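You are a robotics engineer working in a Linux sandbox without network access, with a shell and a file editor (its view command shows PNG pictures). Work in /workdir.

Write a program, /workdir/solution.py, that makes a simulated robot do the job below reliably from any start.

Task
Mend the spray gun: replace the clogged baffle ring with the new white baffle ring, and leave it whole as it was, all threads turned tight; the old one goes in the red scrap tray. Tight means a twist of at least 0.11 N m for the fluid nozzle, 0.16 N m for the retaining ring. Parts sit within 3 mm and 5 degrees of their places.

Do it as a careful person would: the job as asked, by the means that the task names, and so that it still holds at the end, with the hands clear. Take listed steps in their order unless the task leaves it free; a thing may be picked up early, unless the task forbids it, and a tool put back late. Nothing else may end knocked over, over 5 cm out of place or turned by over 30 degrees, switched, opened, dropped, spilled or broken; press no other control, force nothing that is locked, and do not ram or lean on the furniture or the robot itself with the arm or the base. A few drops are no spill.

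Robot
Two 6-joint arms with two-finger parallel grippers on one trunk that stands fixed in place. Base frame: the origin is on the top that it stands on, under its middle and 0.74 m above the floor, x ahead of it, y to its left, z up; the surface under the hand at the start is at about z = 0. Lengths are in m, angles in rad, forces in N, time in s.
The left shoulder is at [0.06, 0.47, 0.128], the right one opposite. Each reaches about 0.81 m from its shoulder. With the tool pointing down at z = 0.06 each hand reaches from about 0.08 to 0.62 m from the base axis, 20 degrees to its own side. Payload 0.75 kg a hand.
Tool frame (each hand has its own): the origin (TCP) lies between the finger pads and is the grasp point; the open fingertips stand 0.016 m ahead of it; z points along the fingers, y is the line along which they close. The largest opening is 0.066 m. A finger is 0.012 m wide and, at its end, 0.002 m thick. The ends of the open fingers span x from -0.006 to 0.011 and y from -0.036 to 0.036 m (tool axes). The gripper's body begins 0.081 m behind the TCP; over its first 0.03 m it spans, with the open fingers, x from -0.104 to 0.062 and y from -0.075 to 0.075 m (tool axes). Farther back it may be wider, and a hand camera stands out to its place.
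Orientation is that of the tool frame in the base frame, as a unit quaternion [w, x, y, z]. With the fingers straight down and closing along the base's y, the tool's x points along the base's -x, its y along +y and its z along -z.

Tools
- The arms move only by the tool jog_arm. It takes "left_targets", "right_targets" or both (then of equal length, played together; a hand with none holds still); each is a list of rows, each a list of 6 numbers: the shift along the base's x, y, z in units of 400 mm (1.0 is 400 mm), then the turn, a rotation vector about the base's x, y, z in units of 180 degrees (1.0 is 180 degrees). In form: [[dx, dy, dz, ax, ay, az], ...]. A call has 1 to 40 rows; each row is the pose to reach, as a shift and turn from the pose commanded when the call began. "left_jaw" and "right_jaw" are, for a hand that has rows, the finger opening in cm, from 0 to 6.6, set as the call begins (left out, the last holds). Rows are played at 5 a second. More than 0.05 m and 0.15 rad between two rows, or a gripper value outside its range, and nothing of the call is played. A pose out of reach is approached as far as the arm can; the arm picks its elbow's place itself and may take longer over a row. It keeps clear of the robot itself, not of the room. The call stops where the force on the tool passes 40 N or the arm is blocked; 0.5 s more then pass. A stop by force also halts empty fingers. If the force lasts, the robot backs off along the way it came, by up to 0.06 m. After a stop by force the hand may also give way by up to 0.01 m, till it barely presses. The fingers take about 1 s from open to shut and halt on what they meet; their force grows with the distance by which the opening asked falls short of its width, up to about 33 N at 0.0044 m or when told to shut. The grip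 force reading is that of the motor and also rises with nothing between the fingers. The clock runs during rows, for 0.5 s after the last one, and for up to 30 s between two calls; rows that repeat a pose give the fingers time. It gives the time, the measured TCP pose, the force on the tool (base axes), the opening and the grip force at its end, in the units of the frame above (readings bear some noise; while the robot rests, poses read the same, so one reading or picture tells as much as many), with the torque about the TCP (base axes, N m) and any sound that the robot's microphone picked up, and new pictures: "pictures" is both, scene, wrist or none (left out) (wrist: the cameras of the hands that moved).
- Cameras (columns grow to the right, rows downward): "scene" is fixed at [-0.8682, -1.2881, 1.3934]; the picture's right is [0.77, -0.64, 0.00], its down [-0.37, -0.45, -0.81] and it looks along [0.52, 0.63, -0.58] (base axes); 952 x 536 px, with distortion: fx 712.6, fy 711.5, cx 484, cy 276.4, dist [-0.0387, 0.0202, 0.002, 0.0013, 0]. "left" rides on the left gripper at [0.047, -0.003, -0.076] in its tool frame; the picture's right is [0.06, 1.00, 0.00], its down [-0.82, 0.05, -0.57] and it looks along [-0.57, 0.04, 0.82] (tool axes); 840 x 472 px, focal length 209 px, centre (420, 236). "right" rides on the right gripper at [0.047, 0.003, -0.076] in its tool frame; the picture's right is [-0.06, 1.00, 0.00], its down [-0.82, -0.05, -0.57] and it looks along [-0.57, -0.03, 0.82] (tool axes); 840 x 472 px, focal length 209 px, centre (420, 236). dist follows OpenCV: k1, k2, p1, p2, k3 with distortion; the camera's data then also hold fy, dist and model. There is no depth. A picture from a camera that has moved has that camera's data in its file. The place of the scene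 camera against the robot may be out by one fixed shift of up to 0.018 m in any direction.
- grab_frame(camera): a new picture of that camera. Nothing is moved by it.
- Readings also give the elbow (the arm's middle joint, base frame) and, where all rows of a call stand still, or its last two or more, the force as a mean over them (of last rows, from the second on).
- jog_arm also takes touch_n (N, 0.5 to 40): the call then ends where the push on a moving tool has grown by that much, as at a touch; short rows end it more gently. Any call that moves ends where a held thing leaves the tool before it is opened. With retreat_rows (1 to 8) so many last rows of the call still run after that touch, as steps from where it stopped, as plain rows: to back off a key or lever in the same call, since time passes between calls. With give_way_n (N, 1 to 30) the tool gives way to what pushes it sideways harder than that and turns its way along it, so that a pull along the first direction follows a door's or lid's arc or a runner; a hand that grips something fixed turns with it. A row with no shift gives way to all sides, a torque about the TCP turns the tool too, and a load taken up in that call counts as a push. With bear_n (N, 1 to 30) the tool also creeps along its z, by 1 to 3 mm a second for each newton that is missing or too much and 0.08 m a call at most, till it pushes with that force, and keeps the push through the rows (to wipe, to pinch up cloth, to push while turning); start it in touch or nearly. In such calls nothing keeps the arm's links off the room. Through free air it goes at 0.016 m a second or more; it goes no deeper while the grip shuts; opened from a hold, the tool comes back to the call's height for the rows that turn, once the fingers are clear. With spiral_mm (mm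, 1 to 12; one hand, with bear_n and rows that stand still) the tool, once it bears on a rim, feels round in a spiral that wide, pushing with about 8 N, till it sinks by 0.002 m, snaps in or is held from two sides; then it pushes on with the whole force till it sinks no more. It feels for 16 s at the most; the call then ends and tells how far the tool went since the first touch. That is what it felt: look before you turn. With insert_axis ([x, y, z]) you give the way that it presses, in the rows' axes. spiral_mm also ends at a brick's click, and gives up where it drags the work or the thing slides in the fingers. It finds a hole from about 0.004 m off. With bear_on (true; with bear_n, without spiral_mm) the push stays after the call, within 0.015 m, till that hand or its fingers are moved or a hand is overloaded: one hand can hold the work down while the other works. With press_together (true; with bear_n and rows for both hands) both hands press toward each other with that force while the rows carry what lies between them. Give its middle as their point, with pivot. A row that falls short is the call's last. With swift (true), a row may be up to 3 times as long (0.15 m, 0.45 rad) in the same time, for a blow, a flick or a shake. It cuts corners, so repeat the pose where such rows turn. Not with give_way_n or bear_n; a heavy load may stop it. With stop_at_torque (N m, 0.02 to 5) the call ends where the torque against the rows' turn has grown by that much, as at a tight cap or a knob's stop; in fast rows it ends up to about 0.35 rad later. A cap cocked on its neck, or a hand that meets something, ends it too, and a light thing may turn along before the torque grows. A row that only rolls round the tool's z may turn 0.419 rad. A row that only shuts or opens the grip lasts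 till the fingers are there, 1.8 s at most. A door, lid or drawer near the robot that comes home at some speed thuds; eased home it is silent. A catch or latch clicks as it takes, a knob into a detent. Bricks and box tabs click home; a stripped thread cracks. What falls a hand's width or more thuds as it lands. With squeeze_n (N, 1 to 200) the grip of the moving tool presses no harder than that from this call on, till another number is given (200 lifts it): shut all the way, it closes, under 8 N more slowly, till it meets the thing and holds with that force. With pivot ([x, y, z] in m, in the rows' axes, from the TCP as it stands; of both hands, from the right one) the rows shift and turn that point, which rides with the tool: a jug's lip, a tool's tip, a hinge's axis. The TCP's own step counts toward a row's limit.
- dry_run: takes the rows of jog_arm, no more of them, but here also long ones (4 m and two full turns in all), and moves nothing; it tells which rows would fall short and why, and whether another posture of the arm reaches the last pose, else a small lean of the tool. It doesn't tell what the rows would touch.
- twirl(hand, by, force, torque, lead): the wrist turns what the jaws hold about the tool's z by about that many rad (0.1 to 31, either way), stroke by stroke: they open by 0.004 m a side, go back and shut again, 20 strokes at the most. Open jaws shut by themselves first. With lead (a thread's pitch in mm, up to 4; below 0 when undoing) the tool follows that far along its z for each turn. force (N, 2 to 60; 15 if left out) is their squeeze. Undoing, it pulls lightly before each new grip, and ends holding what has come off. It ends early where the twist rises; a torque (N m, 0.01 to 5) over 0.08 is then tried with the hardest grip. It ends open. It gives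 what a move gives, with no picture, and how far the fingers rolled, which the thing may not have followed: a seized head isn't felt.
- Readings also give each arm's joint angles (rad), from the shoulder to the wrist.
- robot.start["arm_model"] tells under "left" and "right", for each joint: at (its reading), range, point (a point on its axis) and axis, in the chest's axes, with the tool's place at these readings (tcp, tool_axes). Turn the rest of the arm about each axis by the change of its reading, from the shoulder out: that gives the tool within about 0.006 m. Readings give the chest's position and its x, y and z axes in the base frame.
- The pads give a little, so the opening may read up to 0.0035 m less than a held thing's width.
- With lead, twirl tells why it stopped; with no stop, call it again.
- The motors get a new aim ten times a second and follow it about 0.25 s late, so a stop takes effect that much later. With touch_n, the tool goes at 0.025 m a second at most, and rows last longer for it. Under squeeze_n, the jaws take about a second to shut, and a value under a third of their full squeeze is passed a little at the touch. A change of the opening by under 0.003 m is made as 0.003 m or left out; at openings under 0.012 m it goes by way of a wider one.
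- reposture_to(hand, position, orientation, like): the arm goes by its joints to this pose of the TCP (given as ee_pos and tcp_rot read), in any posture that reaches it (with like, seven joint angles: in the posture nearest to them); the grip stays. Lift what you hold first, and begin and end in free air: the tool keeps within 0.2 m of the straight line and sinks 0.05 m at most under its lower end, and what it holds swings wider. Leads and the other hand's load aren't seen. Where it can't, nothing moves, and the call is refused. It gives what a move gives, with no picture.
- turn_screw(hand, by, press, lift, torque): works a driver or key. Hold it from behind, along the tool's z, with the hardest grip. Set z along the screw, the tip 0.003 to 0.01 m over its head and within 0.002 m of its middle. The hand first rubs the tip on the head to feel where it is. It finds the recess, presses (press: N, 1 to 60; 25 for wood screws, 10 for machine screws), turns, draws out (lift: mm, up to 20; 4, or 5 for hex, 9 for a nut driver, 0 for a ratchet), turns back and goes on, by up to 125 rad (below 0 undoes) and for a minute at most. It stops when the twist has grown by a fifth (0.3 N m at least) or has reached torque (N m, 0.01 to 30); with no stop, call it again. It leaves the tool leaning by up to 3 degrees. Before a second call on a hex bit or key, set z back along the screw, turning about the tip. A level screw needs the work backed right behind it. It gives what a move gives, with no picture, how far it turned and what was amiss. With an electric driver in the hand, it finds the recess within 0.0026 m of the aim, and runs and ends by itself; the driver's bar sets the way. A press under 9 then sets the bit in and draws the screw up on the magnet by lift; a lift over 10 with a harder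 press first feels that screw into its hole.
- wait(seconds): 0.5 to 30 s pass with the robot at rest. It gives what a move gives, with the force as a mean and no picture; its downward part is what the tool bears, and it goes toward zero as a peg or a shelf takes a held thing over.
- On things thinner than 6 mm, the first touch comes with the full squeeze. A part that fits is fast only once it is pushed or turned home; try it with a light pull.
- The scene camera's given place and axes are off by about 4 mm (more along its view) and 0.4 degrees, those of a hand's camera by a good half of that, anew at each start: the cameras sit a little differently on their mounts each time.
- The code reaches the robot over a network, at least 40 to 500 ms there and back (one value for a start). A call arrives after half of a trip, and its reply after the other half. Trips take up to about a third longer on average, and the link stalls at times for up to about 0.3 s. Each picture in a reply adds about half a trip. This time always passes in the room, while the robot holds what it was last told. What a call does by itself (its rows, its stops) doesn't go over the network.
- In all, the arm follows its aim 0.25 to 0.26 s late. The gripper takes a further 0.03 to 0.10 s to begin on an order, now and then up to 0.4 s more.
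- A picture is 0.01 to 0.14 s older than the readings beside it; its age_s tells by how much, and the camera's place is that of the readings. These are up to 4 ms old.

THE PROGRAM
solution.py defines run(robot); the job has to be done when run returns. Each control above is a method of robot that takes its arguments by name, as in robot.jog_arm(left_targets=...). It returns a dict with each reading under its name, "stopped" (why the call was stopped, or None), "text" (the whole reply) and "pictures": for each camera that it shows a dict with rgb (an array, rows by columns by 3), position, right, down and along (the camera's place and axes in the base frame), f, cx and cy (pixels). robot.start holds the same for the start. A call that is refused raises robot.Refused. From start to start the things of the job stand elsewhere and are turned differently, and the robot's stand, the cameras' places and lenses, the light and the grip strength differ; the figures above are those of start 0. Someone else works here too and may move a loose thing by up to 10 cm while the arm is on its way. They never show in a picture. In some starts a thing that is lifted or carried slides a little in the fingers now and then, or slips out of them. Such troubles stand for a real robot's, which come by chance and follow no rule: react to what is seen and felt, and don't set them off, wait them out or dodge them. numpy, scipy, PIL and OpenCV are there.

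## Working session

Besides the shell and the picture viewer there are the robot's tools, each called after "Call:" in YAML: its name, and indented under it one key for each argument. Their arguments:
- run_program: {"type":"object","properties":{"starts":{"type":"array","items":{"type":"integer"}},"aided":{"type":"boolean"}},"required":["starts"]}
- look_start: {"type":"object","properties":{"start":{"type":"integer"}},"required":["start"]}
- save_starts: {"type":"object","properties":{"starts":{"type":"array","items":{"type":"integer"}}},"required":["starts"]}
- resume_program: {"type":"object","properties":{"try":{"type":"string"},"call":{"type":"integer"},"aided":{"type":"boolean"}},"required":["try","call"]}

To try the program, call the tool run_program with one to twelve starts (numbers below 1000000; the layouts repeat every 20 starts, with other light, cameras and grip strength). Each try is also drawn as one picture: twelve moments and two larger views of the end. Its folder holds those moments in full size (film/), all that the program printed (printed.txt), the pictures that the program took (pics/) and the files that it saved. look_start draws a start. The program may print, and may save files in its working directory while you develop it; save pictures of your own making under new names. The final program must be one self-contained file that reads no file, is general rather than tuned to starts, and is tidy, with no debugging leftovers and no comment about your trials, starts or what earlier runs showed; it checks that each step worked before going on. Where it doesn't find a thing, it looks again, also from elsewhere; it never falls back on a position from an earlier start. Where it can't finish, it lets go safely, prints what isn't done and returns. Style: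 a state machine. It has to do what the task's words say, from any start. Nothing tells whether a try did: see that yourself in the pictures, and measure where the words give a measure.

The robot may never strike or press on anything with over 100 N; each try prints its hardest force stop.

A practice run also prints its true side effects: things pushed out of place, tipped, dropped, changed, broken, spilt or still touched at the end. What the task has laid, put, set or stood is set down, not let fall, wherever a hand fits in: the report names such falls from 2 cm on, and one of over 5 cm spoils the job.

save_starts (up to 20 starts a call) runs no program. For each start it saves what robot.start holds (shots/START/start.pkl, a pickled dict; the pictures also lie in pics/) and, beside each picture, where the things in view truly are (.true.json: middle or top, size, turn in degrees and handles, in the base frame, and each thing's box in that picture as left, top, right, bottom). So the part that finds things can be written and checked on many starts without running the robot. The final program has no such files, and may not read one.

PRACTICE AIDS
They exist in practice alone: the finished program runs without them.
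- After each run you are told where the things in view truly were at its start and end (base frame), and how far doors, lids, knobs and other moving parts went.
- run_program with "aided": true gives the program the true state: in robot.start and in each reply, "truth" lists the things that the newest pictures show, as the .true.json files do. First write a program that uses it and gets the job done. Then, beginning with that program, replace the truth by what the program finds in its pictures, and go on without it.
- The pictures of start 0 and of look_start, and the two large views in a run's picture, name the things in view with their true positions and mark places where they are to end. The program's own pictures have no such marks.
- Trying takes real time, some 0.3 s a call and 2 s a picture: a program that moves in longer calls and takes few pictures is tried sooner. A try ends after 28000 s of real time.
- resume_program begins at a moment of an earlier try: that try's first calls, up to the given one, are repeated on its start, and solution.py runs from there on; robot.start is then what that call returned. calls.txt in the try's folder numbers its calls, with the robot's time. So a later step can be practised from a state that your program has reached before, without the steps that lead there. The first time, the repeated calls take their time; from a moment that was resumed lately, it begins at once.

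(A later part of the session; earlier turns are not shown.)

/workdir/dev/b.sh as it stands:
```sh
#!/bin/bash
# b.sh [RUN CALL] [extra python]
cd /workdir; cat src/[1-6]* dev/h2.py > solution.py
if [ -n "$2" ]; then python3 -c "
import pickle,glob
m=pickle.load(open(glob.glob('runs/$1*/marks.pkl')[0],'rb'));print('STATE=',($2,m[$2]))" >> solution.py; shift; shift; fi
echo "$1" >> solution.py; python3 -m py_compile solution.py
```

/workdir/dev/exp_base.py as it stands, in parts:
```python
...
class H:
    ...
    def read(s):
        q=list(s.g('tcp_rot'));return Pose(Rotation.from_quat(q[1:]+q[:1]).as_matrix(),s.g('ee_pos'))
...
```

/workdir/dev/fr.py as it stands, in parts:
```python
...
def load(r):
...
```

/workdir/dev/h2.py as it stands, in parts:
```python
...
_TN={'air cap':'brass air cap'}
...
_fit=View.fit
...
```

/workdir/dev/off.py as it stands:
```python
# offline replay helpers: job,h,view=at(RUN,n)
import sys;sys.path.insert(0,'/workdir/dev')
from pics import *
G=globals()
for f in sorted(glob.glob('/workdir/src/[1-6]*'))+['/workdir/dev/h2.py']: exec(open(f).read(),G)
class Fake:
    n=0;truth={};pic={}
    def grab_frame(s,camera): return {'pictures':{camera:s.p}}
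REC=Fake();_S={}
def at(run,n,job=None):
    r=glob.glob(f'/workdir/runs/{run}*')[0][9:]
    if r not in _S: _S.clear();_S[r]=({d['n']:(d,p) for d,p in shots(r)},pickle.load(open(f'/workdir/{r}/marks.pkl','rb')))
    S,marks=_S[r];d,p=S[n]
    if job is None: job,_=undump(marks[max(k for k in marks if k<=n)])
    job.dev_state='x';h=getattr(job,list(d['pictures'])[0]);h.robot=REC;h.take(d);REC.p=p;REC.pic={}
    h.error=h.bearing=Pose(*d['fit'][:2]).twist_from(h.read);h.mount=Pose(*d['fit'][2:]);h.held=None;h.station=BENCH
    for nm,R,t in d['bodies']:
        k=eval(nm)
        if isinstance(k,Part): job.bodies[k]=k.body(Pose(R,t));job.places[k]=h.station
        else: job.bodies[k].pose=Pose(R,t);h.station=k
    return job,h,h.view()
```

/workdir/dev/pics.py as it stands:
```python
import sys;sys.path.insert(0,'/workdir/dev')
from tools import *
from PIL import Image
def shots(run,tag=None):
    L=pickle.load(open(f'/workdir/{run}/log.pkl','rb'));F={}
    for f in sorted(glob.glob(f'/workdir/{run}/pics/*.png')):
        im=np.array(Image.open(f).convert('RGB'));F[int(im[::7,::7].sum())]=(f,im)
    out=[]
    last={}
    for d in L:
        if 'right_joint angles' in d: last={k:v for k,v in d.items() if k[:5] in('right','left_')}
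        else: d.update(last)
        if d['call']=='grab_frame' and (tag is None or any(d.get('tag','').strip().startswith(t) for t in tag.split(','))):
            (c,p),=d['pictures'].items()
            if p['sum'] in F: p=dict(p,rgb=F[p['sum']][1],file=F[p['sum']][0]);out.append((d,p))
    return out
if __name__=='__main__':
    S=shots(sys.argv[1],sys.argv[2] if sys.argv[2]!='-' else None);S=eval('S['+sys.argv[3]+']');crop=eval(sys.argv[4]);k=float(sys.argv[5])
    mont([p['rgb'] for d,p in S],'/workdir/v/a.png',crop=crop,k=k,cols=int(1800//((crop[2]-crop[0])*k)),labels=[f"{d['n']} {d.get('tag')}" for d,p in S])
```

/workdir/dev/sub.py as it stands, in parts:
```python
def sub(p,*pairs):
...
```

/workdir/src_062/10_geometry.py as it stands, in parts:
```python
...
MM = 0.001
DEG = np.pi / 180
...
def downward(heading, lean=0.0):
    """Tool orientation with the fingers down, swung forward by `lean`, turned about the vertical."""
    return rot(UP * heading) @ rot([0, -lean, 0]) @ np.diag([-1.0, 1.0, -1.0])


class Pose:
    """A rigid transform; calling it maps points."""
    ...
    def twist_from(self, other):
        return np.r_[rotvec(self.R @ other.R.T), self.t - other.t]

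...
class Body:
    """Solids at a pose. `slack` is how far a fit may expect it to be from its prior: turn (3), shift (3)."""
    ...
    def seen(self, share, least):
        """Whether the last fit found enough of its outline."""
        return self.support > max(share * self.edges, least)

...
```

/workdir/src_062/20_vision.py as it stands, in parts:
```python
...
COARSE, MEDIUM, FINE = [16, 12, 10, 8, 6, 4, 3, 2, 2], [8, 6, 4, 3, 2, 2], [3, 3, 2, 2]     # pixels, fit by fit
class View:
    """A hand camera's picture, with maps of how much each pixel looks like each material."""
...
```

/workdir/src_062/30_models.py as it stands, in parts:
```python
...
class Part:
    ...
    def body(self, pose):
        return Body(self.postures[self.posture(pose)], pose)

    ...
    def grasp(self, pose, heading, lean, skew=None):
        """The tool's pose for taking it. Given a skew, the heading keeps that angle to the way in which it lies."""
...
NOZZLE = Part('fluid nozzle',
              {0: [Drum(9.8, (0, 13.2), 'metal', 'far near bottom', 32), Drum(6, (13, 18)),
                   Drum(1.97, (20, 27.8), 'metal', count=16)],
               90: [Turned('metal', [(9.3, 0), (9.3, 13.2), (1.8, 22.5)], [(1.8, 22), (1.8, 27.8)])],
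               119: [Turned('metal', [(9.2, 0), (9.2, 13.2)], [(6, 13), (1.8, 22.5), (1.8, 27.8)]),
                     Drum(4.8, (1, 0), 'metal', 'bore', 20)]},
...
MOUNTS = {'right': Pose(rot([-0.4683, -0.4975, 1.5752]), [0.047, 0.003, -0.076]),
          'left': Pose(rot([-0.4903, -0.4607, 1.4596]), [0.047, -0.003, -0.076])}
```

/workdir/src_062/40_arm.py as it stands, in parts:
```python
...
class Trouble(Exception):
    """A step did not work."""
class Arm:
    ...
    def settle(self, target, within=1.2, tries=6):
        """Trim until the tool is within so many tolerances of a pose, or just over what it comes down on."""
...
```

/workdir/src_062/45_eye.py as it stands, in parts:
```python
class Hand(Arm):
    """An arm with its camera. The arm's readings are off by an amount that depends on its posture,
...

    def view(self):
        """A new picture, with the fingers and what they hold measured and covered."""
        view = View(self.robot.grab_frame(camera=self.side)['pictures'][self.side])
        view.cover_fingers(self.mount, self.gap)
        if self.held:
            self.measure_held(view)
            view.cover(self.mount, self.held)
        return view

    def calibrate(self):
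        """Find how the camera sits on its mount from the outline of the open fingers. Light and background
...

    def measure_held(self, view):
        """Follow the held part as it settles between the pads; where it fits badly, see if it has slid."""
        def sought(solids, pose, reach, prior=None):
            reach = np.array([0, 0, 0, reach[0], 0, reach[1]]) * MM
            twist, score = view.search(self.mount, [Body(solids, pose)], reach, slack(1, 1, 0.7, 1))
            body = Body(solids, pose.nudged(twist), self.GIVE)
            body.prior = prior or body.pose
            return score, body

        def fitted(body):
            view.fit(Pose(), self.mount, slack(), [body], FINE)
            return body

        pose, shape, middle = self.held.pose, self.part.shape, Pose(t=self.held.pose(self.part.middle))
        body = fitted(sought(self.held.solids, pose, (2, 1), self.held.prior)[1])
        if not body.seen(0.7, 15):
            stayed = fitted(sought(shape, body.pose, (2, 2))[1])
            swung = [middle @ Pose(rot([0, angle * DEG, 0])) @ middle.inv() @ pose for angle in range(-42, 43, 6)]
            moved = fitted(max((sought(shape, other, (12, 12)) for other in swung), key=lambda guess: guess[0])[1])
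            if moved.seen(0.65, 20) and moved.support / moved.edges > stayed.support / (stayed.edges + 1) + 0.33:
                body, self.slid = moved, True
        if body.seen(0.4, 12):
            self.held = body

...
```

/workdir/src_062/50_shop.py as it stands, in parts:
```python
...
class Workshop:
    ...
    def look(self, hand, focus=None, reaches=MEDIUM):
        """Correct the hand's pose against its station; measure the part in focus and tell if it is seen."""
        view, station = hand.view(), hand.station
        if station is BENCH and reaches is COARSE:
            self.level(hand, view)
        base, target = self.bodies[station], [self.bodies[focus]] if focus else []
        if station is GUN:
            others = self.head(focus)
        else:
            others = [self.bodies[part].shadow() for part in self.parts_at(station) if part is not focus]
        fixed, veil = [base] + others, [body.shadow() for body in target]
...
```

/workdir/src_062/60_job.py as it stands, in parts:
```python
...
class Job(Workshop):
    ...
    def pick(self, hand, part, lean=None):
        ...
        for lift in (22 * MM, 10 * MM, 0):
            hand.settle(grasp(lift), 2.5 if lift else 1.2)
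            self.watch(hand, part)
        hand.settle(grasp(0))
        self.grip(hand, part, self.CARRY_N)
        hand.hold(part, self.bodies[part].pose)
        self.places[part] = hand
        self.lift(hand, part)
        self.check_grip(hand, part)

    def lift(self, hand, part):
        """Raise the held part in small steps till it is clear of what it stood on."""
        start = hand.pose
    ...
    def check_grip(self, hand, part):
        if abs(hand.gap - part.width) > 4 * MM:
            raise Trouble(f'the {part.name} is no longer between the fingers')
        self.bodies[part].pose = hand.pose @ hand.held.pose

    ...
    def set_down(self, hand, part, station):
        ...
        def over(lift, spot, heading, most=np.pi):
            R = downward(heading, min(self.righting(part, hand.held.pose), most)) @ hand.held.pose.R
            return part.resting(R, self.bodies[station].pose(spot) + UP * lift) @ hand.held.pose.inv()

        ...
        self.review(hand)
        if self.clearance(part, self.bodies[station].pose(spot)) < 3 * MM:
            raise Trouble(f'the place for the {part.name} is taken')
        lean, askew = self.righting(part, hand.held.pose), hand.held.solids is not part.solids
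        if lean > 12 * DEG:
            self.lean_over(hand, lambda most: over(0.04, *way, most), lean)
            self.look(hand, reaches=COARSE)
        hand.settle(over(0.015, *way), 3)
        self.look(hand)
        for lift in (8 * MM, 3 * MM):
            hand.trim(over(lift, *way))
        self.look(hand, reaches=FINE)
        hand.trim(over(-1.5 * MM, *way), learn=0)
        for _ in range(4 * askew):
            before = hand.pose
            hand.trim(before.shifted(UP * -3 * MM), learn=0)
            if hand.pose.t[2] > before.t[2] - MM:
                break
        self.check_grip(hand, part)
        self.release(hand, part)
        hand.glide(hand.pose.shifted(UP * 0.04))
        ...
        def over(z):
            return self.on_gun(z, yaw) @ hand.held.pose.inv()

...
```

View /workdir/v/b.png

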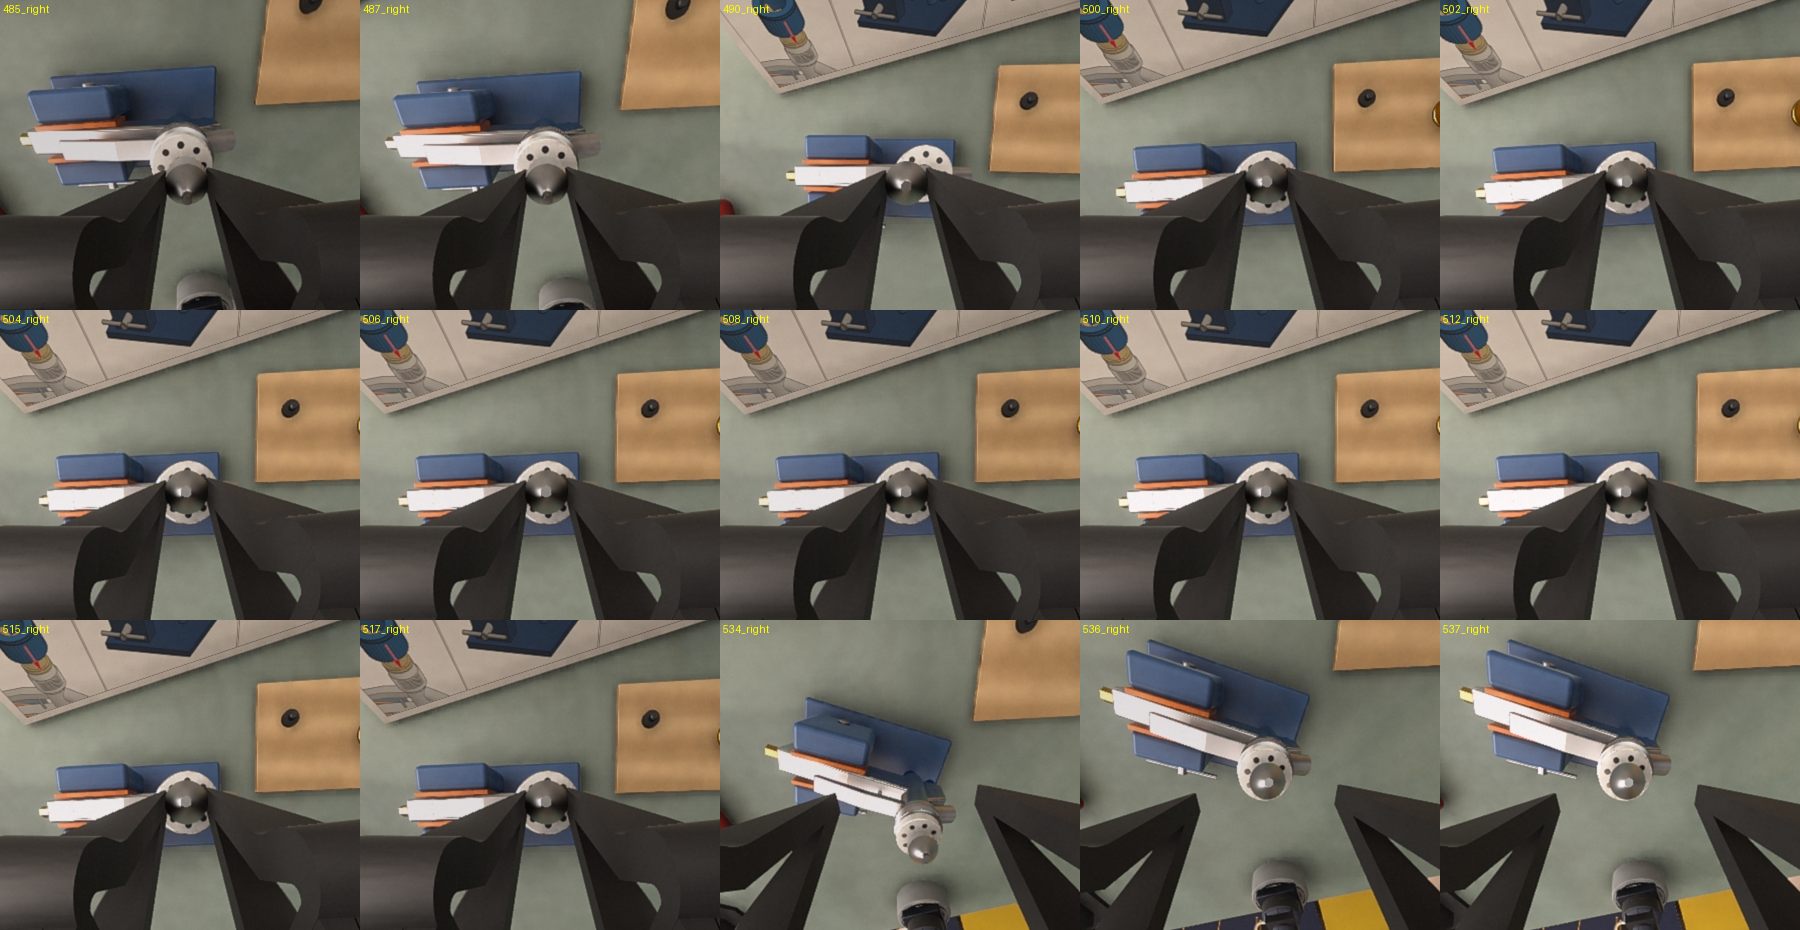

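View /workdir/v/a.png

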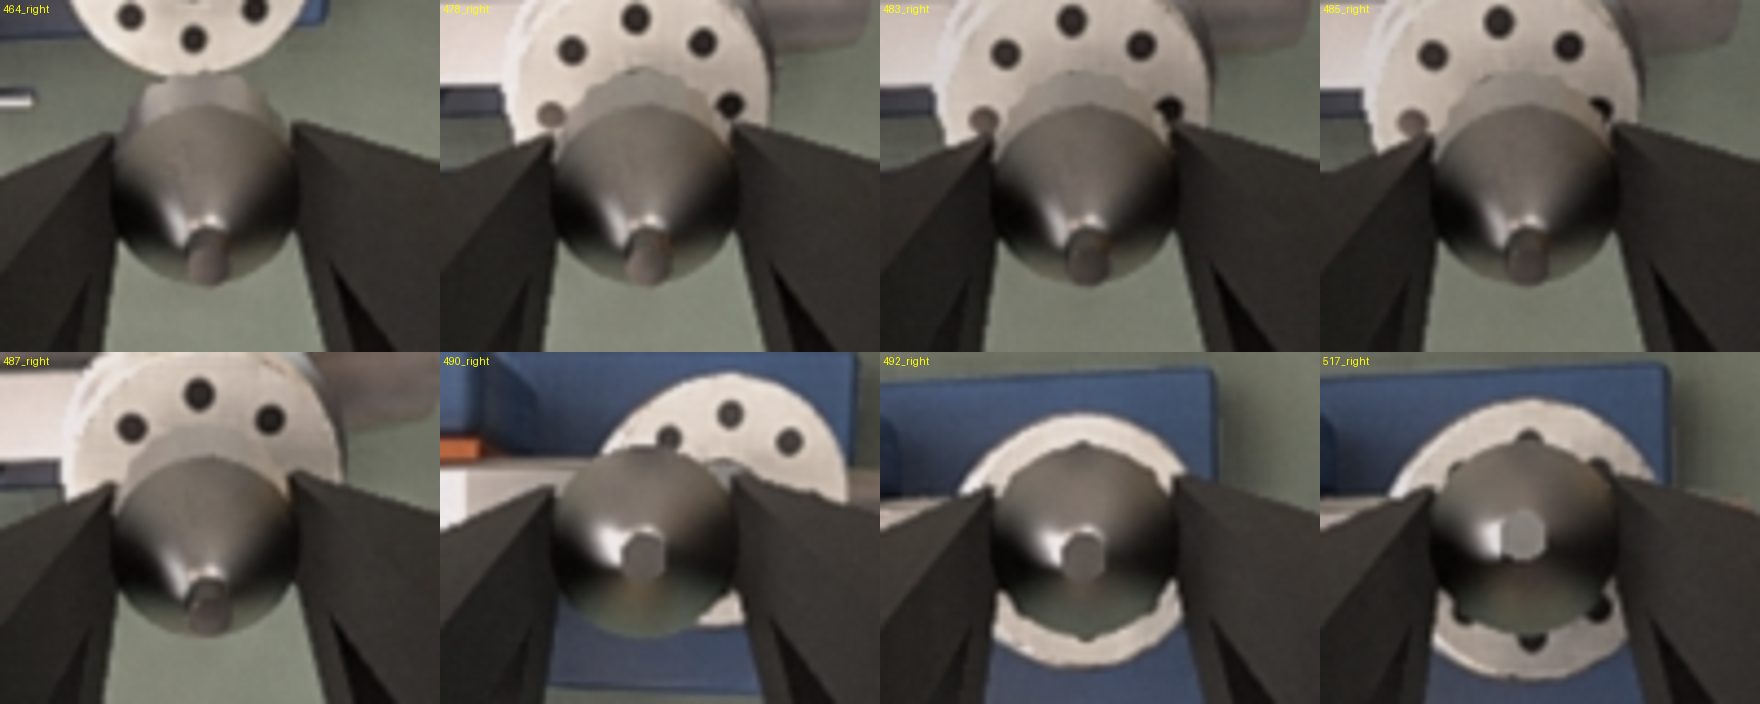

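```bash
cd /workdir; cat > /tmp/a.py <<'E'
exec(open('/workdir/dev/off.py').read())
import json
def pic(n):
    j=json.load(open(f'/workdir/runs/063_start5016/pics/{n:03d}_right.json'));j['rgb']=np.array(Image.open(f'/workdir/runs/063_start5016/pics/{n:03d}_right.png').convert('RGB'));return j
h=Hand.__new__(Hand);h.robot=REC;h.side='right';h.mount=MOUNTS['right'];h.mounts=[];h.held=None;h.gap=.066
for n in (6,10,11): REC.p=pic(n);print(h.calibrate())
h.gap=.0178
class P: pass
h.read=Pose(downward(0));h.error=np.zeros(6)
pose=Pose();tool=NOZZLE.grasp(pose,0,0);h.read=tool;_hold(h,NOZZLE,pose)
_f=View.fit
def f(self,*a,**k):
    o=_fit(self,*a,**k);b=a[3][0];print('     fit',b.solids is NOZZLE.solids,'%.1f/%d'%(b.support,b.edges),b.pose.t/MM,(b.pose.R[:,2]/DEG));return o
View.fit=f
for n in (460,461,464,467,471,478,481,483,485,487):
    REC.p=pic(n);print(n);h.view()
print(h.slid)
E
python3 /tmp/a.py
```

```text
False
True
True
460
     fit True 27.1/42 [ 3.1 -0.  20.3] [  2.3  -0.  -57.3]
     fit False 15.9/18 [ 3.7  0.  18.3] [  2.3  -0.  -57.2]
     fit False 15.8/20 [ 3.5 -0.  19. ] [  1.4   0.  -57.3]
461
     fit True 27.4/42 [ 2.9 -0.  20.5] [  2.5  -0.  -57.2]
     fit False 15.9/18 [ 3.6  0.  18.4] [  2.4  -0.  -57.2]
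     fit False 18.7/20 [ 4.5 -0.1 15.1] [  9.    0.  -56.6]
464
     fit True 28.1/42 [ 2.8  0.  20.6] [  2.7   0.  -57.2]
     fit False 13.8/18 [ 3.4  0.  18.9] [  2.2  -0.  -57.3]
     fit False 17.0/20 [ 4.2 -0.  15.8] [  8.7   0.  -56.6]
467
     fit True 33.5/42 [ 2.6 -0.  20.7] [  3.   -0.  -57.2]
471
     fit True 32.2/42 [ 2.8 -0.1 20.6] [  2.7  -0.  -57.2]
478
     fit True 33.4/42 [ 2.7 -0.  20.6] [  2.8   0.  -57.2]
481
     fit True 32.0/42 [ 3.2 -0.1 20.3] [  2.   -0.  -57.3]
483
     fit True 33.3/42 [ 2.5 -0.  20.9] [  3.1  -0.  -57.2]
485
     fit True 33.1/42 [ 2.5 -0.1 20.8] [  3.   -0.  -57.2]
487
     fit True 27.9/42 [ 3.2  0.  20.2] [  2.    0.  -57.3]
     fit False 10.8/17 [ 3.2  0.  19.4] [  1.5   0.  -57.3]
     fit False 19.0/19 [-1.1 -0.1 19.9] [ 20.6  -0.  -53.5]
False
```

```bash
cd /workdir; cat > dev/t25.py <<'E'
# t25.py RUNS : replay measure_held where a slide was noted
exec(open('/workdir/dev/off.py').read())
from multiprocessing import Pool
cv2.setNumThreads(1)
L=[]
def f(self,*a,**k):
    o=_fit(self,*a,**k);b=a[3][0];L.append('%.0f/%d'%(b.support,b.edges));return o
View.fit=f
def work(r):
    try: log=pickle.load(open(f'/workdir/{r}/log.pkl','rb'))
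    except Exception: return []
    prev=None;ev=[];out=[]
    for d in log:
        if 'held' in d:
            if d['held'] and d.get('shape') and not (prev and prev['held'] and prev['held'][0]==d['held'][0] and prev.get('shape')): ev.append((prev,d))
            prev=d
    if not ev: return []
    S={d['n']:p for d,p in shots(r)}
    for a,d in ev:
        if not a or not a['held'] or d['n'] not in S: out.append((r[5:],d['n'],d['held'][0],'first look'));continue
        part=eval(d['held'][0]);h=Hand.__new__(Hand);h.robot=REC;h.side=list(d['pictures'])[0];h.mount=Pose(*d['fit'][2:]);h.gap=d['gap'];REC.p=S[d['n']]
        h.part=part;h.held=Body(part.solids,Pose(*a['held'][1:]),h.GIVE);h.held.prior=h.held.pose;h.slid=False;L.clear();h.view()
        t=[t for t in d.get('truth') or [] if t['name']==_TN.get(part.name,part.name)]
        out.append((r[5:],d['n'],d['held'][0],d['state'],d['tag'],list(L),h.slid,(Pose(*d['held'][1:]).twist_from(Pose(*a['held'][1:]))/U).round().tolist(),t and t[0].get('tilt')))
    return out
runs=[x[9:] for a in sys.argv[1:] for x in sorted(glob.glob(f'/workdir/runs/{a}*'))]
for x in sum(Pool(2,maxtasksperchild=1).map(work,runs,chunksize=1),[]): print(*x)
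E
time python3 dev/t25.py 03 04 05 06; cat dev/slips.py | head -20
```

```text
035_start5 370 CAP first look
036_start5 355 NEW_BAFFLE first look
037_start3 497 RING first look
038_start0 403 NOZZLE fit the nozzle look3 ['29/42', '15/19', '15/19'] False [0.0, -1.0, 0.0, 1.0, -0.0, 7.0] 1
046_start2010 515 NOZZLE first look
046_start2010 626 NOZZLE first look
046_start2016 220 RING first look
049_start2016 308 CAP first look
049_start2016 370 CAP first look
051_start2000 893 RING first look
053_start2028 168 RING first look
053_start2030 344 NOZZLE first look
053_start2041 819 CAP first look
053_start2043 353 NOZZLE first look
053_start2043 575 NEW_BAFFLE first look
053_start2049 414 NEW_BAFFLE first look
054_start2028 262 RING first look
054_start2028 458 RING first look
054_start2028 571 RING first look
061_start4004 238 CAP first look
061_start4004 598 NOZZLE fit the nozzle look3 ['32/45'] False [-0.0, -24.0, -1.0, -5.0, -0.0, -1.0] 0
061_start4007 209 CAP first look
061_start4009 357 NOZZLE first look
061_start4011 151 CAP first look
061_start4018 524 NOZZLE first look
import pickle,numpy as np,glob,sys
np.set_printoptions(precision=0,suppress=True,linewidth=220)
for r in sorted(sum([glob.glob(f'/workdir/runs/{p}*/log.pkl') for p in sys.argv[1:]],[])):
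    L=pickle.load(open(r,'rb'));T={};pend=None
    for i,d in enumerate(L):
        for t in d.get('truth') or []:
            if 'centre' in t:
                if pend and t['name']==pend[0] and d['n']>pend[1]: print('   ->',t['name'],np.array(t['centre'])*1000,'tilt',t.get('tilt'));pend=None
                T[t['name']]=t
        if d.get('stopped') and 'left the tool' in d['stopped'] or d.get('dropped'):
            s='left' if 'left_targets' in d['args'] else 'right'
            g=next(x for x in L[i::-1] if x.get('args',{}).get('squeeze_n'));P=np.array(g[s+'_ee_pos']);w=g[s+'_finger_gap']*1000
            name={45:'retaining ring',27:'brass air cap',19:'fluid nozzle',32:'white baffle ring' if s=='right' else 'clogged baffle ring'}[min((45,27,19,32),key=lambda k:abs(k-w))]
            if pend: print()
            print(r.split('/')[-2],d['n'],name[:12],'grip',P*1000,'slip',np.array(d[s+'_ee_pos'])*1000,'dt %.0f'%(d['time']-g['time']),end='');pend=(name,d['n'])
    if pend: print()
real	0m41.283s
user	1m5.666s
sys	0m5.909s
```

```bash
cd /workdir; cat > /tmp/e.py <<'E'
import sys;sys.path.insert(0,'/workdir/dev')
from sub import sub
sub('src/45_eye.py',
 ("""    def view(self):
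        \"\"\"A new picture, with the fingers and what they hold measured and covered.\"\"\"""",
  """    def view(self, close=False):
        \"\"\"A new picture, with the fingers and what they hold measured and covered.\"\"\""""),
 ("self.measure_held(view)","self.measure_held(view, close)"),
 ("""    def measure_held(self, view):
        \"\"\"Follow the held part as it settles between the pads; where it fits badly, see if it has slid.\"\"\"""",
  """    def measure_held(self, view, close):
        \"\"\"Follow the held part as it settles between the pads. Where it fits badly, see if it has slid,
        unless it is close to things whose edges would pass for its own.\"\"\""""),
 ("if not body.seen(0.7, 15):","if not close and not body.seen(0.7, 15):"))
sub('src/50_shop.py',("view, station = hand.view(), hand.station","view, station = hand.view(close=reaches is FINE), hand.station"))
sub('src/60_job.py',
 ("""            self.look(hand)
            hand.settle(over(part.clear + 8 * MM), 4)
""","""            self.look(hand)
            if hand.slid:
                raise Trouble(f'the {part.name} has slid in the fingers')
            hand.settle(over(part.clear + 8 * MM), 4)
"""),
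 ("""            self.check_grip(hand, part)
            if hand.slid:
                raise Trouble(f'the {part.name} has slid in the fingers')
            catches""","""            self.check_grip(hand, part)
            catches"""))
E
python3 /tmp/e.py; awk 'length>120' src/*
python3 - <<'E'
import re,glob,numpy as np,pickle
for f in sorted(glob.glob('runs/05[78]*/log.pkl')+glob.glob('runs/04[06]*/log.pkl')):
    L=pickle.load(open(f,'rb'));out=[];seen=set();g0=None
    for d in L:
        T={t['name']:t for t in d.get('truth') or []}
        if g0 is None and 'brass air cap' in T: g0=T['brass air cap']['yaw']
        if d.get('focus')=='CAP' and 'brass air cap' in T and d['state'] not in seen and d['tag'].strip()=='look8' or d.get('state')=='check the cap' and d.get('focus')=='CAP' and 'brass air cap' in T:
            seen.add(d['state']);b=[b for b in d['bodies'] if b[0]=='CAP']
            if b:
                R=b[0][1];y=np.degrees(np.arctan2(-R[0,1],R[1,1]));t=T['brass air cap']['yaw'];out.append('%s %d/%d'%(d['state'].split()[0],(t-g0+180)%360-180,(y-t+90)%360-90))
    print(f[5:18],out)
E
```

```text
040_start16/l ['take 2/0', 'fit -118/0', 'align -1/0', 'check -1/0']
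040_start17/l ['take 1/0', 'fit 60/1', 'align -2/1', 'check -2/1']
040_start18/l ['take 0/-2', 'fit -90/-2', 'align 0/-2', 'check 0/-2']
040_start19/l ['take 0/-1', 'fit 62/-1', 'align 0/0', 'check 0/0']
040_start22/l ['take 1/0', 'fit -91/0', 'align -1/0', 'check -1/0']
040_start24/l ['take 1/0', 'fit 91/0', 'align -1/0', 'check -1/1']
040_start29/l ['take 3/-2', 'fit -98/-1', 'align -2/-2', 'check -2/-1']
040_start33/l ['take -1/-3', 'fit 88/-2', 'align -1/-3', 'check -1/-2']
046_start2000 ['take 0/0', 'fit -89/0']
046_start2002 ['take 3/-1', 'fit -34/133', 'align -126/125', 'check -126/135', 'check 107/252']
046_start2005 ['take 1/0', 'fit -73/-1', 'align -179/177', 'check -179/178']
046_start2007 ['take 0/3', 'fit 120/2', 'align 0/2', 'check 0/2']
046_start2008 ['take 0/-5']
046_start2010 ['take 0/-3']
046_start2016 ['take 0/0']
046_start2019 ['take 0/-1']
057_start2046 []
058_start3000 ['take 0/0', 'fit -91/0', 'align 1/0', 'check 1/0']
058_start3001 ['take 1/3', 'fit 91/3', 'align -1/2', 'check -1/4']
058_start3003 ['take 3/3', 'fit -117/3', 'align 2/6', 'check -1/-3']
058_start3004 ['take 0/0', 'fit -74/0', 'align 0/0', 'check 0/2']
058_start3005 ['take 0/-1', 'fit -90/0', 'align 0/-1', 'check 0/0']
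058_start3006 ['take 1/-1']
058_start3007 ['take 3/2', 'fit 116/2', 'align -1/2', 'check -1/2']
058_start3012 ['take 0/1', 'fit -121/2', 'align 0/1', 'check 0/2']
058_start3013 ['take 0/-4', 'fit -76/-3', 'align -2/-3', 'check -2/-3']
058_start3015 ['take 0/-1', 'fit 147/0', 'align -2/3', 'check -2/1']
058_start3017 ['take 1/0', 'fit 46/0', 'align -3/1', 'check -1/1']
058_start3018 ['take 0/-2', 'fit -90/-3', 'align 0/-2', 'check 0/-2']
```

```bash
cd /workdir; dev/b.sh 'TROUBLES=16'; tail -1 solution.py; cat dev/dr.py; cat dev/tw.py
```

```text
TROUBLES=16
# dr.py RUN... : drops, slips and troubles, in short
import sys,glob,re
for r in sorted(sum([glob.glob(f'/workdir/runs/{p}*/trace.txt') for p in sys.argv[1:]],[])):
    print('#',r.split('/')[-2]);sp=[]
    for l in open(r):
        l=re.sub(r'\s+',' ',l).replace('[ ','[')
        if ' spot ' in l: sp.append('T' if ' True ' in l else '.');last=l
        elif re.search('DROP|TROUBLE|perched|Not done|mended|SLIPPED',l) and 'dropped' not in l:
            if sp: print('     spots',''.join(sp),re.sub(r' rel.*','',last)[:110]);sp=[]
            print(' ',l[:170])
import sys,glob,pickle,numpy as np
for pat in sys.argv[1:]:
  for r in sorted(glob.glob(f'/workdir/runs/{pat}*')):
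    st='';E={}
    for l in open(r+'/trace.txt'):
        if l[5:7]=='==': st=l[8:].strip()
        if l[5:8]=='eff': E.setdefault(st,[]).append([int(x) for x in l[8:].split()])
    L=pickle.load(open(r+'/log.pkl','rb'));T={}
    for d in L:
        for t in d.get('truth') or []:
            if 'tilt' in t: T[t['name']]=t
    s=' | '.join(f'{k[12:]} x{len(v)} free {np.median(sum(v,[])):.0f} end {v[-1][-5:]}' for k,v in E.items())
    if T:
        g=T['spray gun vice']['yaw'];w=lambda a,p:(a+p/2)%p-p/2
        s+=f" | baffle {w(T['white baffle ring']['yaw']-g,360):.0f} t{T['white baffle ring']['tilt']} cap {w(T['brass air cap']['yaw']-g,360):.0f} t{T['brass air cap']['tilt']}"
    print(r[14:],s)
```

Call:
run_program:
  starts: [5013,5016,5001,5003,5005,5007,5008,5010,5011,5019]
  aided: true

```text
start 5013: the program ran to its end; ended at 1642 s after 1023 calls; force stops 0; side effects: none; picture: runs/064_start5013/film.png
truly, at the start (base frame, m): spray gun vice middle [0.205, -0.025, 0.083], turned -102.0 degrees; white baffle ring middle [0.32, -0.22, 0.019], turned -90.0 degrees; brass air cap middle [0.2, -0.08, 0.173], turned -102.0 degrees; fluid nozzle middle [0.2, -0.08, 0.167], turned -102.0 degrees; retaining ring middle [0.2, -0.08, 0.149], turned -102.0 degrees; red scrap tray inside top [0.258, 0.225, 0.004], turned -113.0 degrees; gun parts board middle [0.3, -0.295, 0.011], turned -90.0 degrees; red scrap tray middle [0.258, 0.225, 0.014], turned -113.0 degrees; spray gun leaflet middle [0.524, -0.022, 0.133], turned -76.0 degrees
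truly, at the end (base frame, m): spray gun vice middle [0.205, -0.025, 0.083], turned -103.0 degrees; brass air cap middle [0.2, -0.08, 0.172], turned -103.0 degrees; retaining ring middle [0.2, -0.08, 0.149], turned -53.0 degrees; clogged baffle ring middle [0.259, 0.225, 0.009], turned -87.0 degrees; red scrap tray inside top [0.258, 0.225, 0.004], turned -113.0 degrees; gun parts board middle [0.3, -0.295, 0.011], turned -90.0 degrees; red scrap tray middle [0.258, 0.225, 0.014], turned -113.0 degrees; first print browser page middle [0.362, -0.742, 0.553], turned to -44.0 degrees (shut -55.0, open 55.0)
truly, parts that move: first print browser page turns from -55 (shut) to 55 (open) degrees: -44 at the start, -44 to -44 on the way, -44 at the end
1023 The spray gun is mended.
END clear the hands 1023 cpu 57

start 5016: the program ran to its end; ended at 1376 s after 975 calls; force stops 0; side effects: none; picture: runs/064_start5016/film.png
truly, at the start (base frame, m): spray gun vice middle [0.307, -0.001, 0.083], turned -106.0 degrees; white baffle ring middle [0.355, -0.195, 0.019], turned -106.0 degrees; brass air cap middle [0.299, -0.056, 0.173], turned -106.0 degrees; retaining ring middle [0.299, -0.056, 0.149], turned -106.0 degrees; red scrap tray inside top [0.298, 0.284, 0.004], turned -95.0 degrees; gun parts board middle [0.314, -0.261, 0.011], turned -106.0 degrees; spray gun leaflet middle [0.539, -0.114, 0.133], turned -93.0 degrees; red scrap tray middle [0.298, 0.284, 0.014], turned -95.0 degrees
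truly, at the end (base frame, m): spray gun vice middle [0.306, -0.002, 0.083], turned -106.0 degrees; brass air cap middle [0.298, -0.057, 0.172], turned -106.0 degrees; retaining ring middle [0.298, -0.057, 0.149], turned -64.0 degrees; clogged baffle ring middle [0.298, 0.284, 0.009], turned -75.0 degrees; red scrap tray inside top [0.298, 0.284, 0.004], turned -95.0 degrees; red scrap tray middle [0.298, 0.284, 0.014], turned -95.0 degrees; gun parts board middle [0.314, -0.262, 0.011], turned -106.0 degrees; first print browser page middle [0.363, -0.742, 0.553], turned to -44.0 degrees (shut -55.0, open 55.0)
truly, parts that move: first print browser page turns from -55 (shut) to 55 (open) degrees: -44 at the start, -44 to -44 on the way, -44 at the end
 975 The spray gun is mended.
END clear the hands 975 cpu 55

start 5001: the program ran to its end; ended at 1451 s after 954 calls; force stops 0; side effects: none; picture: runs/064_start5001/film.png
truly, at the start (base frame, m): spray gun vice middle [0.201, 0.043, 0.083], turned -73.0 degrees; white baffle ring middle [0.169, -0.203, 0.019], turned -58.0 degrees; brass air cap middle [0.223, -0.007, 0.173], turned -73.0 degrees; fluid nozzle middle [0.223, -0.007, 0.167], turned -73.0 degrees; retaining ring middle [0.223, -0.007, 0.149], turned -73.0 degrees; red scrap tray inside top [0.134, 0.256, 0.004], turned -113.0 degrees; spray gun leaflet middle [0.419, -0.069, 0.133], turned -91.0 degrees; red scrap tray middle [0.134, 0.256, 0.014], turned -113.0 degrees; gun parts board middle [0.192, -0.277, 0.011], turned -58.0 degrees
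truly, at the end (base frame, m): spray gun vice middle [0.2, 0.042, 0.083], turned -74.0 degrees; brass air cap middle [0.222, -0.009, 0.172], turned -74.0 degrees; retaining ring middle [0.222, -0.009, 0.149], turned -34.0 degrees; clogged baffle ring middle [0.134, 0.255, 0.009], turned -92.0 degrees; red scrap tray inside top [0.134, 0.256, 0.004], turned -113.0 degrees; gun parts board middle [0.192, -0.277, 0.011], turned -58.0 degrees; red scrap tray middle [0.134, 0.256, 0.014], turned -113.0 degrees; first print browser page middle [0.212, -0.742, 0.553], turned to -44.0 degrees (shut -55.0, open 55.0); spray gun leaflet middle [0.419, -0.069, 0.133], turned -91.0 degrees
truly, parts that move: first print browser page turns from -55 (shut) to 55 (open) degrees: -44 at the start, -44 to -44 on the way, -44 at the end
 954 The spray gun is mended.
END clear the hands 954 cpu 57

start 5003: the program ran to its end; ended at 1805 s after 1141 calls; force stops 0; side effects: none; picture: runs/064_start5003/film.png
truly, at the start (base frame, m): spray gun vice middle [0.232, 0.079, 0.083], turned -111.0 degrees; white baffle ring middle [0.255, -0.174, 0.019], turned -81.0 degrees; brass air cap middle [0.218, 0.025, 0.173], turned -111.0 degrees; fluid nozzle middle [0.218, 0.025, 0.167], turned -111.0 degrees; retaining ring middle [0.218, 0.025, 0.149], turned -111.0 degrees; red scrap tray inside top [0.219, 0.304, 0.004], turned -120.0 degrees; spray gun leaflet middle [0.483, -0.053, 0.133], turned -82.0 degrees; red scrap tray middle [0.219, 0.304, 0.014], turned -120.0 degrees; gun parts board middle [0.247, -0.251, 0.011], turned -81.0 degrees
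truly, at the end (base frame, m): spray gun vice middle [0.23, 0.08, 0.083], turned -112.0 degrees; brass air cap middle [0.216, 0.026, 0.172], turned -113.0 degrees; retaining ring middle [0.216, 0.026, 0.149], turned -91.0 degrees; clogged baffle ring middle [0.219, 0.304, 0.009], turned 54.0 degrees; red scrap tray inside top [0.219, 0.304, 0.004], turned -120.0 degrees; red scrap tray middle [0.219, 0.304, 0.014], turned -120.0 degrees; gun parts board middle [0.247, -0.251, 0.011], turned -81.0 degrees; first print browser page middle [0.313, -0.692, 0.553], turned to -44.0 degrees (shut -55.0, open 55.0); second print browser page middle [0.296, -0.757, 0.553], turned to -36.0 degrees (shut -55.0, open 55.0)
truly, parts that move: first print browser page turns from -55 (shut) to 55 (open) degrees: -44 at the start, -44 to -44 on the way, -44 at the end; second print browser page turns from -55 (shut) to 55 (open) degrees: -36 at the start, -36 to -36 on the way, -36 at the end
 151 TROUBLE take off the cap : the right arm cannot reach [0.2 0.  0.2]
1141 The spray gun is mended.
END clear the hands 1141 cpu 66

start 5005: the program ran to its end; ended at 1716 s after 1157 calls; force stops 0; side effects: none; picture: runs/064_start5005/film.png
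truly, at the start (base frame, m): spray gun vice middle [0.175, 0.022, 0.083], turned -115.0 degrees; white baffle ring middle [0.316, -0.168, 0.019], turned -87.0 degrees; brass air cap middle [0.158, -0.031, 0.173], turned -115.0 degrees; retaining ring middle [0.158, -0.031, 0.149], turned -115.0 degrees; red scrap tray inside top [0.27, 0.254, 0.004], turned -110.0 degrees; gun parts board middle [0.301, -0.244, 0.011], turned -87.0 degrees; red scrap tray middle [0.27, 0.254, 0.014], turned -110.0 degrees; spray gun leaflet middle [0.584, 0.062, 0.133], turned -92.0 degrees
truly, at the end (base frame, m): spray gun vice middle [0.174, 0.022, 0.083], turned -115.0 degrees; brass air cap middle [0.157, -0.031, 0.172], turned -114.0 degrees; retaining ring middle [0.157, -0.031, 0.149], turned -83.0 degrees; clogged baffle ring middle [0.27, 0.253, 0.009], turned 81.0 degrees; red scrap tray inside top [0.27, 0.254, 0.004], turned -110.0 degrees; red scrap tray middle [0.27, 0.254, 0.014], turned -110.0 degrees; gun parts board middle [0.301, -0.244, 0.011], turned -87.0 degrees; first print browser page middle [0.363, -0.692, 0.553], turned to -44.0 degrees (shut -55.0, open 55.0); second print browser page middle [0.346, -0.757, 0.553], turned to -36.0 degrees (shut -55.0, open 55.0)
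truly, parts that move: first print browser page turns from -55 (shut) to 55 (open) degrees: -44 at the start, -44 to -44 on the way, -44 at the end; second print browser page turns from -55 (shut) to 55 (open) degrees: -36 at the start, -36 to -36 on the way, -36 at the end
 232 TROUBLE take off the nozzle :  row 8 (right hand): the held thing left the tool; the commanded pose is no
 285 TROUBLE take off the nozzle :  row 7 (right hand): the held thing left the tool; the commanded pose is no
 499 TROUBLE fit the nozzle :  row 5 (right hand): the held thing left the tool; the commanded pose is no
1157 The spray gun is mended.
END clear the hands 1157 cpu 100

start 5007: the program ran to its end; ended at 1500 s after 969 calls; force stops 0; side effects: none; picture: runs/064_start5007/film.png
truly, at the start (base frame, m): spray gun vice middle [0.175, -0.03, 0.083], turned -126.0 degrees; white baffle ring middle [0.25, -0.2, 0.019], turned -87.0 degrees; brass air cap middle [0.148, -0.079, 0.173], turned -126.0 degrees; retaining ring middle [0.148, -0.079, 0.149], turned -126.0 degrees; red scrap tray inside top [0.172, 0.266, 0.004], turned -116.0 degrees; spray gun leaflet middle [0.458, -0.135, 0.133], turned -86.0 degrees; gun parts board middle [0.233, -0.276, 0.011], turned -87.0 degrees; red scrap tray middle [0.172, 0.266, 0.014], turned -116.0 degrees
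truly, at the end (base frame, m): spray gun vice middle [0.174, -0.03, 0.083], turned -126.0 degrees; brass air cap middle [0.148, -0.078, 0.172], turned -127.0 degrees; retaining ring middle [0.148, -0.079, 0.149], turned 117.0 degrees; clogged baffle ring middle [0.172, 0.266, 0.009], turned 53.0 degrees; red scrap tray inside top [0.172, 0.266, 0.004], turned -116.0 degrees; gun parts board middle [0.233, -0.276, 0.011], turned -87.0 degrees; red scrap tray middle [0.172, 0.266, 0.014], turned -116.0 degrees; spray gun leaflet middle [0.458, -0.135, 0.133], turned -86.0 degrees; first print browser page middle [0.262, -0.742, 0.553], turned to -44.0 degrees (shut -55.0, open 55.0)
truly, parts that move: first print browser page turns from -55 (shut) to 55 (open) degrees: -44 at the start, -44 to -44 on the way, -44 at the end
 969 The spray gun is mended.
END clear the hands 969 cpu 57

start 5008: the program ran to its end; ended at 1689 s after 999 calls; force stops 0; side effects: none; picture: runs/064_start5008/film.png
truly, at the start (base frame, m): spray gun vice middle [0.234, -0.01, 0.083], turned -106.0 degrees; white baffle ring middle [0.236, -0.205, 0.019], turned -74.0 degrees; brass air cap middle [0.226, -0.065, 0.173], turned -106.0 degrees; fluid nozzle middle [0.226, -0.065, 0.167], turned -106.0 degrees; retaining ring middle [0.226, -0.065, 0.149], turned -106.0 degrees; red scrap tray inside top [0.224, 0.24, 0.004], turned -82.0 degrees; spray gun leaflet middle [0.461, -0.146, 0.133], turned -96.0 degrees; gun parts board middle [0.237, -0.282, 0.011], turned -74.0 degrees; red scrap tray middle [0.224, 0.24, 0.014], turned -82.0 degrees
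truly, at the end (base frame, m): spray gun vice middle [0.234, -0.012, 0.083], turned -107.0 degrees; brass air cap middle [0.225, -0.067, 0.172], turned -108.0 degrees; retaining ring middle [0.225, -0.066, 0.149], turned -71.0 degrees; clogged baffle ring middle [0.227, 0.24, 0.009], turned -44.0 degrees; red scrap tray inside top [0.224, 0.24, 0.004], turned -82.0 degrees; gun parts board middle [0.237, -0.282, 0.011], turned -74.0 degrees; red scrap tray middle [0.224, 0.24, 0.014], turned -82.0 degrees; spray gun leaflet middle [0.461, -0.146, 0.133], turned -96.0 degrees
truly, parts that move: first print browser page turns from -55 (shut) to 55 (open) degrees: -44 at the start, -44 to -44 on the way, -44 at the end
 999 The spray gun is mended.
END clear the hands 999 cpu 57

start 5010: the program ran to its end; ended at 1555 s after 977 calls; force stops 0; side effects: none; picture: runs/064_start5010/film.png
truly, at the start (base frame, m): spray gun vice middle [0.248, -0.093, 0.083], turned -106.0 degrees; white baffle ring middle [0.22, -0.262, 0.019], turned -73.0 degrees; brass air cap middle [0.239, -0.148, 0.173], turned -106.0 degrees; retaining ring middle [0.239, -0.148, 0.149], turned -106.0 degrees; red scrap tray inside top [0.261, 0.216, 0.004], turned -70.0 degrees; gun parts board middle [0.222, -0.339, 0.011], turned -73.0 degrees; spray gun leaflet middle [0.46, -0.124, 0.133], turned -87.0 degrees; red scrap tray middle [0.261, 0.216, 0.014], turned -70.0 degrees
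truly, at the end (base frame, m): spray gun vice middle [0.247, -0.094, 0.083], turned -107.0 degrees; brass air cap middle [0.238, -0.148, 0.172], turned -108.0 degrees; retaining ring middle [0.238, -0.148, 0.149], turned -20.0 degrees; clogged baffle ring middle [0.261, 0.217, 0.009], turned 133.0 degrees; red scrap tray inside top [0.261, 0.216, 0.004], turned -70.0 degrees; gun parts board middle [0.223, -0.339, 0.011], turned -73.0 degrees; red scrap tray middle [0.261, 0.216, 0.014], turned -70.0 degrees; spray gun leaflet middle [0.46, -0.124, 0.133], turned -87.0 degrees
 977 The spray gun is mended.
END clear the hands 977 cpu 57

start 5011: the program ran to its end; ended at 1479 s after 1006 calls; force stops 0; side effects: none; picture: runs/064_start5011/film.png
truly, at the start (base frame, m): spray gun vice middle [0.264, 0.028, 0.083], turned -89.0 degrees; white baffle ring middle [0.315, -0.162, 0.019], turned -96.0 degrees; brass air cap middle [0.272, -0.027, 0.173], turned -89.0 degrees; fluid nozzle middle [0.272, -0.027, 0.167], turned -89.0 degrees; retaining ring middle [0.272, -0.027, 0.149], turned -89.0 degrees; red scrap tray inside top [0.303, 0.315, 0.004], turned -112.0 degrees; gun parts board middle [0.288, -0.235, 0.011], turned -96.0 degrees; spray gun leaflet middle [0.529, -0.114, 0.133], turned -103.0 degrees; red scrap tray middle [0.303, 0.315, 0.014], turned -112.0 degrees
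truly, at the end (base frame, m): spray gun vice middle [0.264, 0.027, 0.083], turned -90.0 degrees; brass air cap middle [0.272, -0.028, 0.172], turned -88.0 degrees; retaining ring middle [0.272, -0.028, 0.149], turned -34.0 degrees; clogged baffle ring middle [0.303, 0.315, 0.009], turned 75.0 degrees; red scrap tray inside top [0.303, 0.315, 0.004], turned -112.0 degrees; red scrap tray middle [0.303, 0.315, 0.014], turned -112.0 degrees; gun parts board middle [0.288, -0.235, 0.011], turned -96.0 degrees; first print browser page middle [0.363, -0.692, 0.553], turned to -44.0 degrees (shut -55.0, open 55.0)
truly, parts that move: first print browser page turns from -55 (shut) to 55 (open) degrees: -44 at the start, -44 to -44 on the way, -44 at the end
1006 The spray gun is mended.
END clear the hands 1006 cpu 55

start 5019: the program ran to its end; ended at 1874 s after 1053 calls; force stops 0; side effects: none; picture: runs/064_start5019/film.png
truly, at the start (base frame, m): spray gun vice middle [0.224, -0.037, 0.083], turned -68.0 degrees; white baffle ring middle [0.32, -0.214, 0.019], turned -93.0 degrees; brass air cap middle [0.25, -0.086, 0.173], turned -68.0 degrees; fluid nozzle middle [0.25, -0.086, 0.167], turned -68.0 degrees; retaining ring middle [0.25, -0.086, 0.149], turned -68.0 degrees; red scrap tray inside top [0.226, 0.235, 0.004], turned -107.0 degrees; gun parts board middle [0.296, -0.287, 0.011], turned -93.0 degrees; spray gun leaflet middle [0.463, 0.064, 0.133], turned -80.0 degrees; red scrap tray middle [0.226, 0.235, 0.014], turned -107.0 degrees
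truly, at the end (base frame, m): spray gun vice middle [0.223, -0.038, 0.083], turned -69.0 degrees; brass air cap middle [0.25, -0.087, 0.173], turned -69.0 degrees; retaining ring middle [0.25, -0.087, 0.149], turned -10.0 degrees; clogged baffle ring middle [0.227, 0.233, 0.009], turned -52.0 degrees; red scrap tray inside top [0.226, 0.235, 0.004], turned -107.0 degrees; gun parts board middle [0.296, -0.287, 0.011], turned -93.0 degrees; red scrap tray middle [0.226, 0.235, 0.014], turned -107.0 degrees
truly, parts that move: first print browser page turns from -55 (shut) to 55 (open) degrees: -44 at the start, -44 to -44 on the way, -44 at the end
1053 The spray gun is mended.
END clear the hands 1053 cpu 58
```

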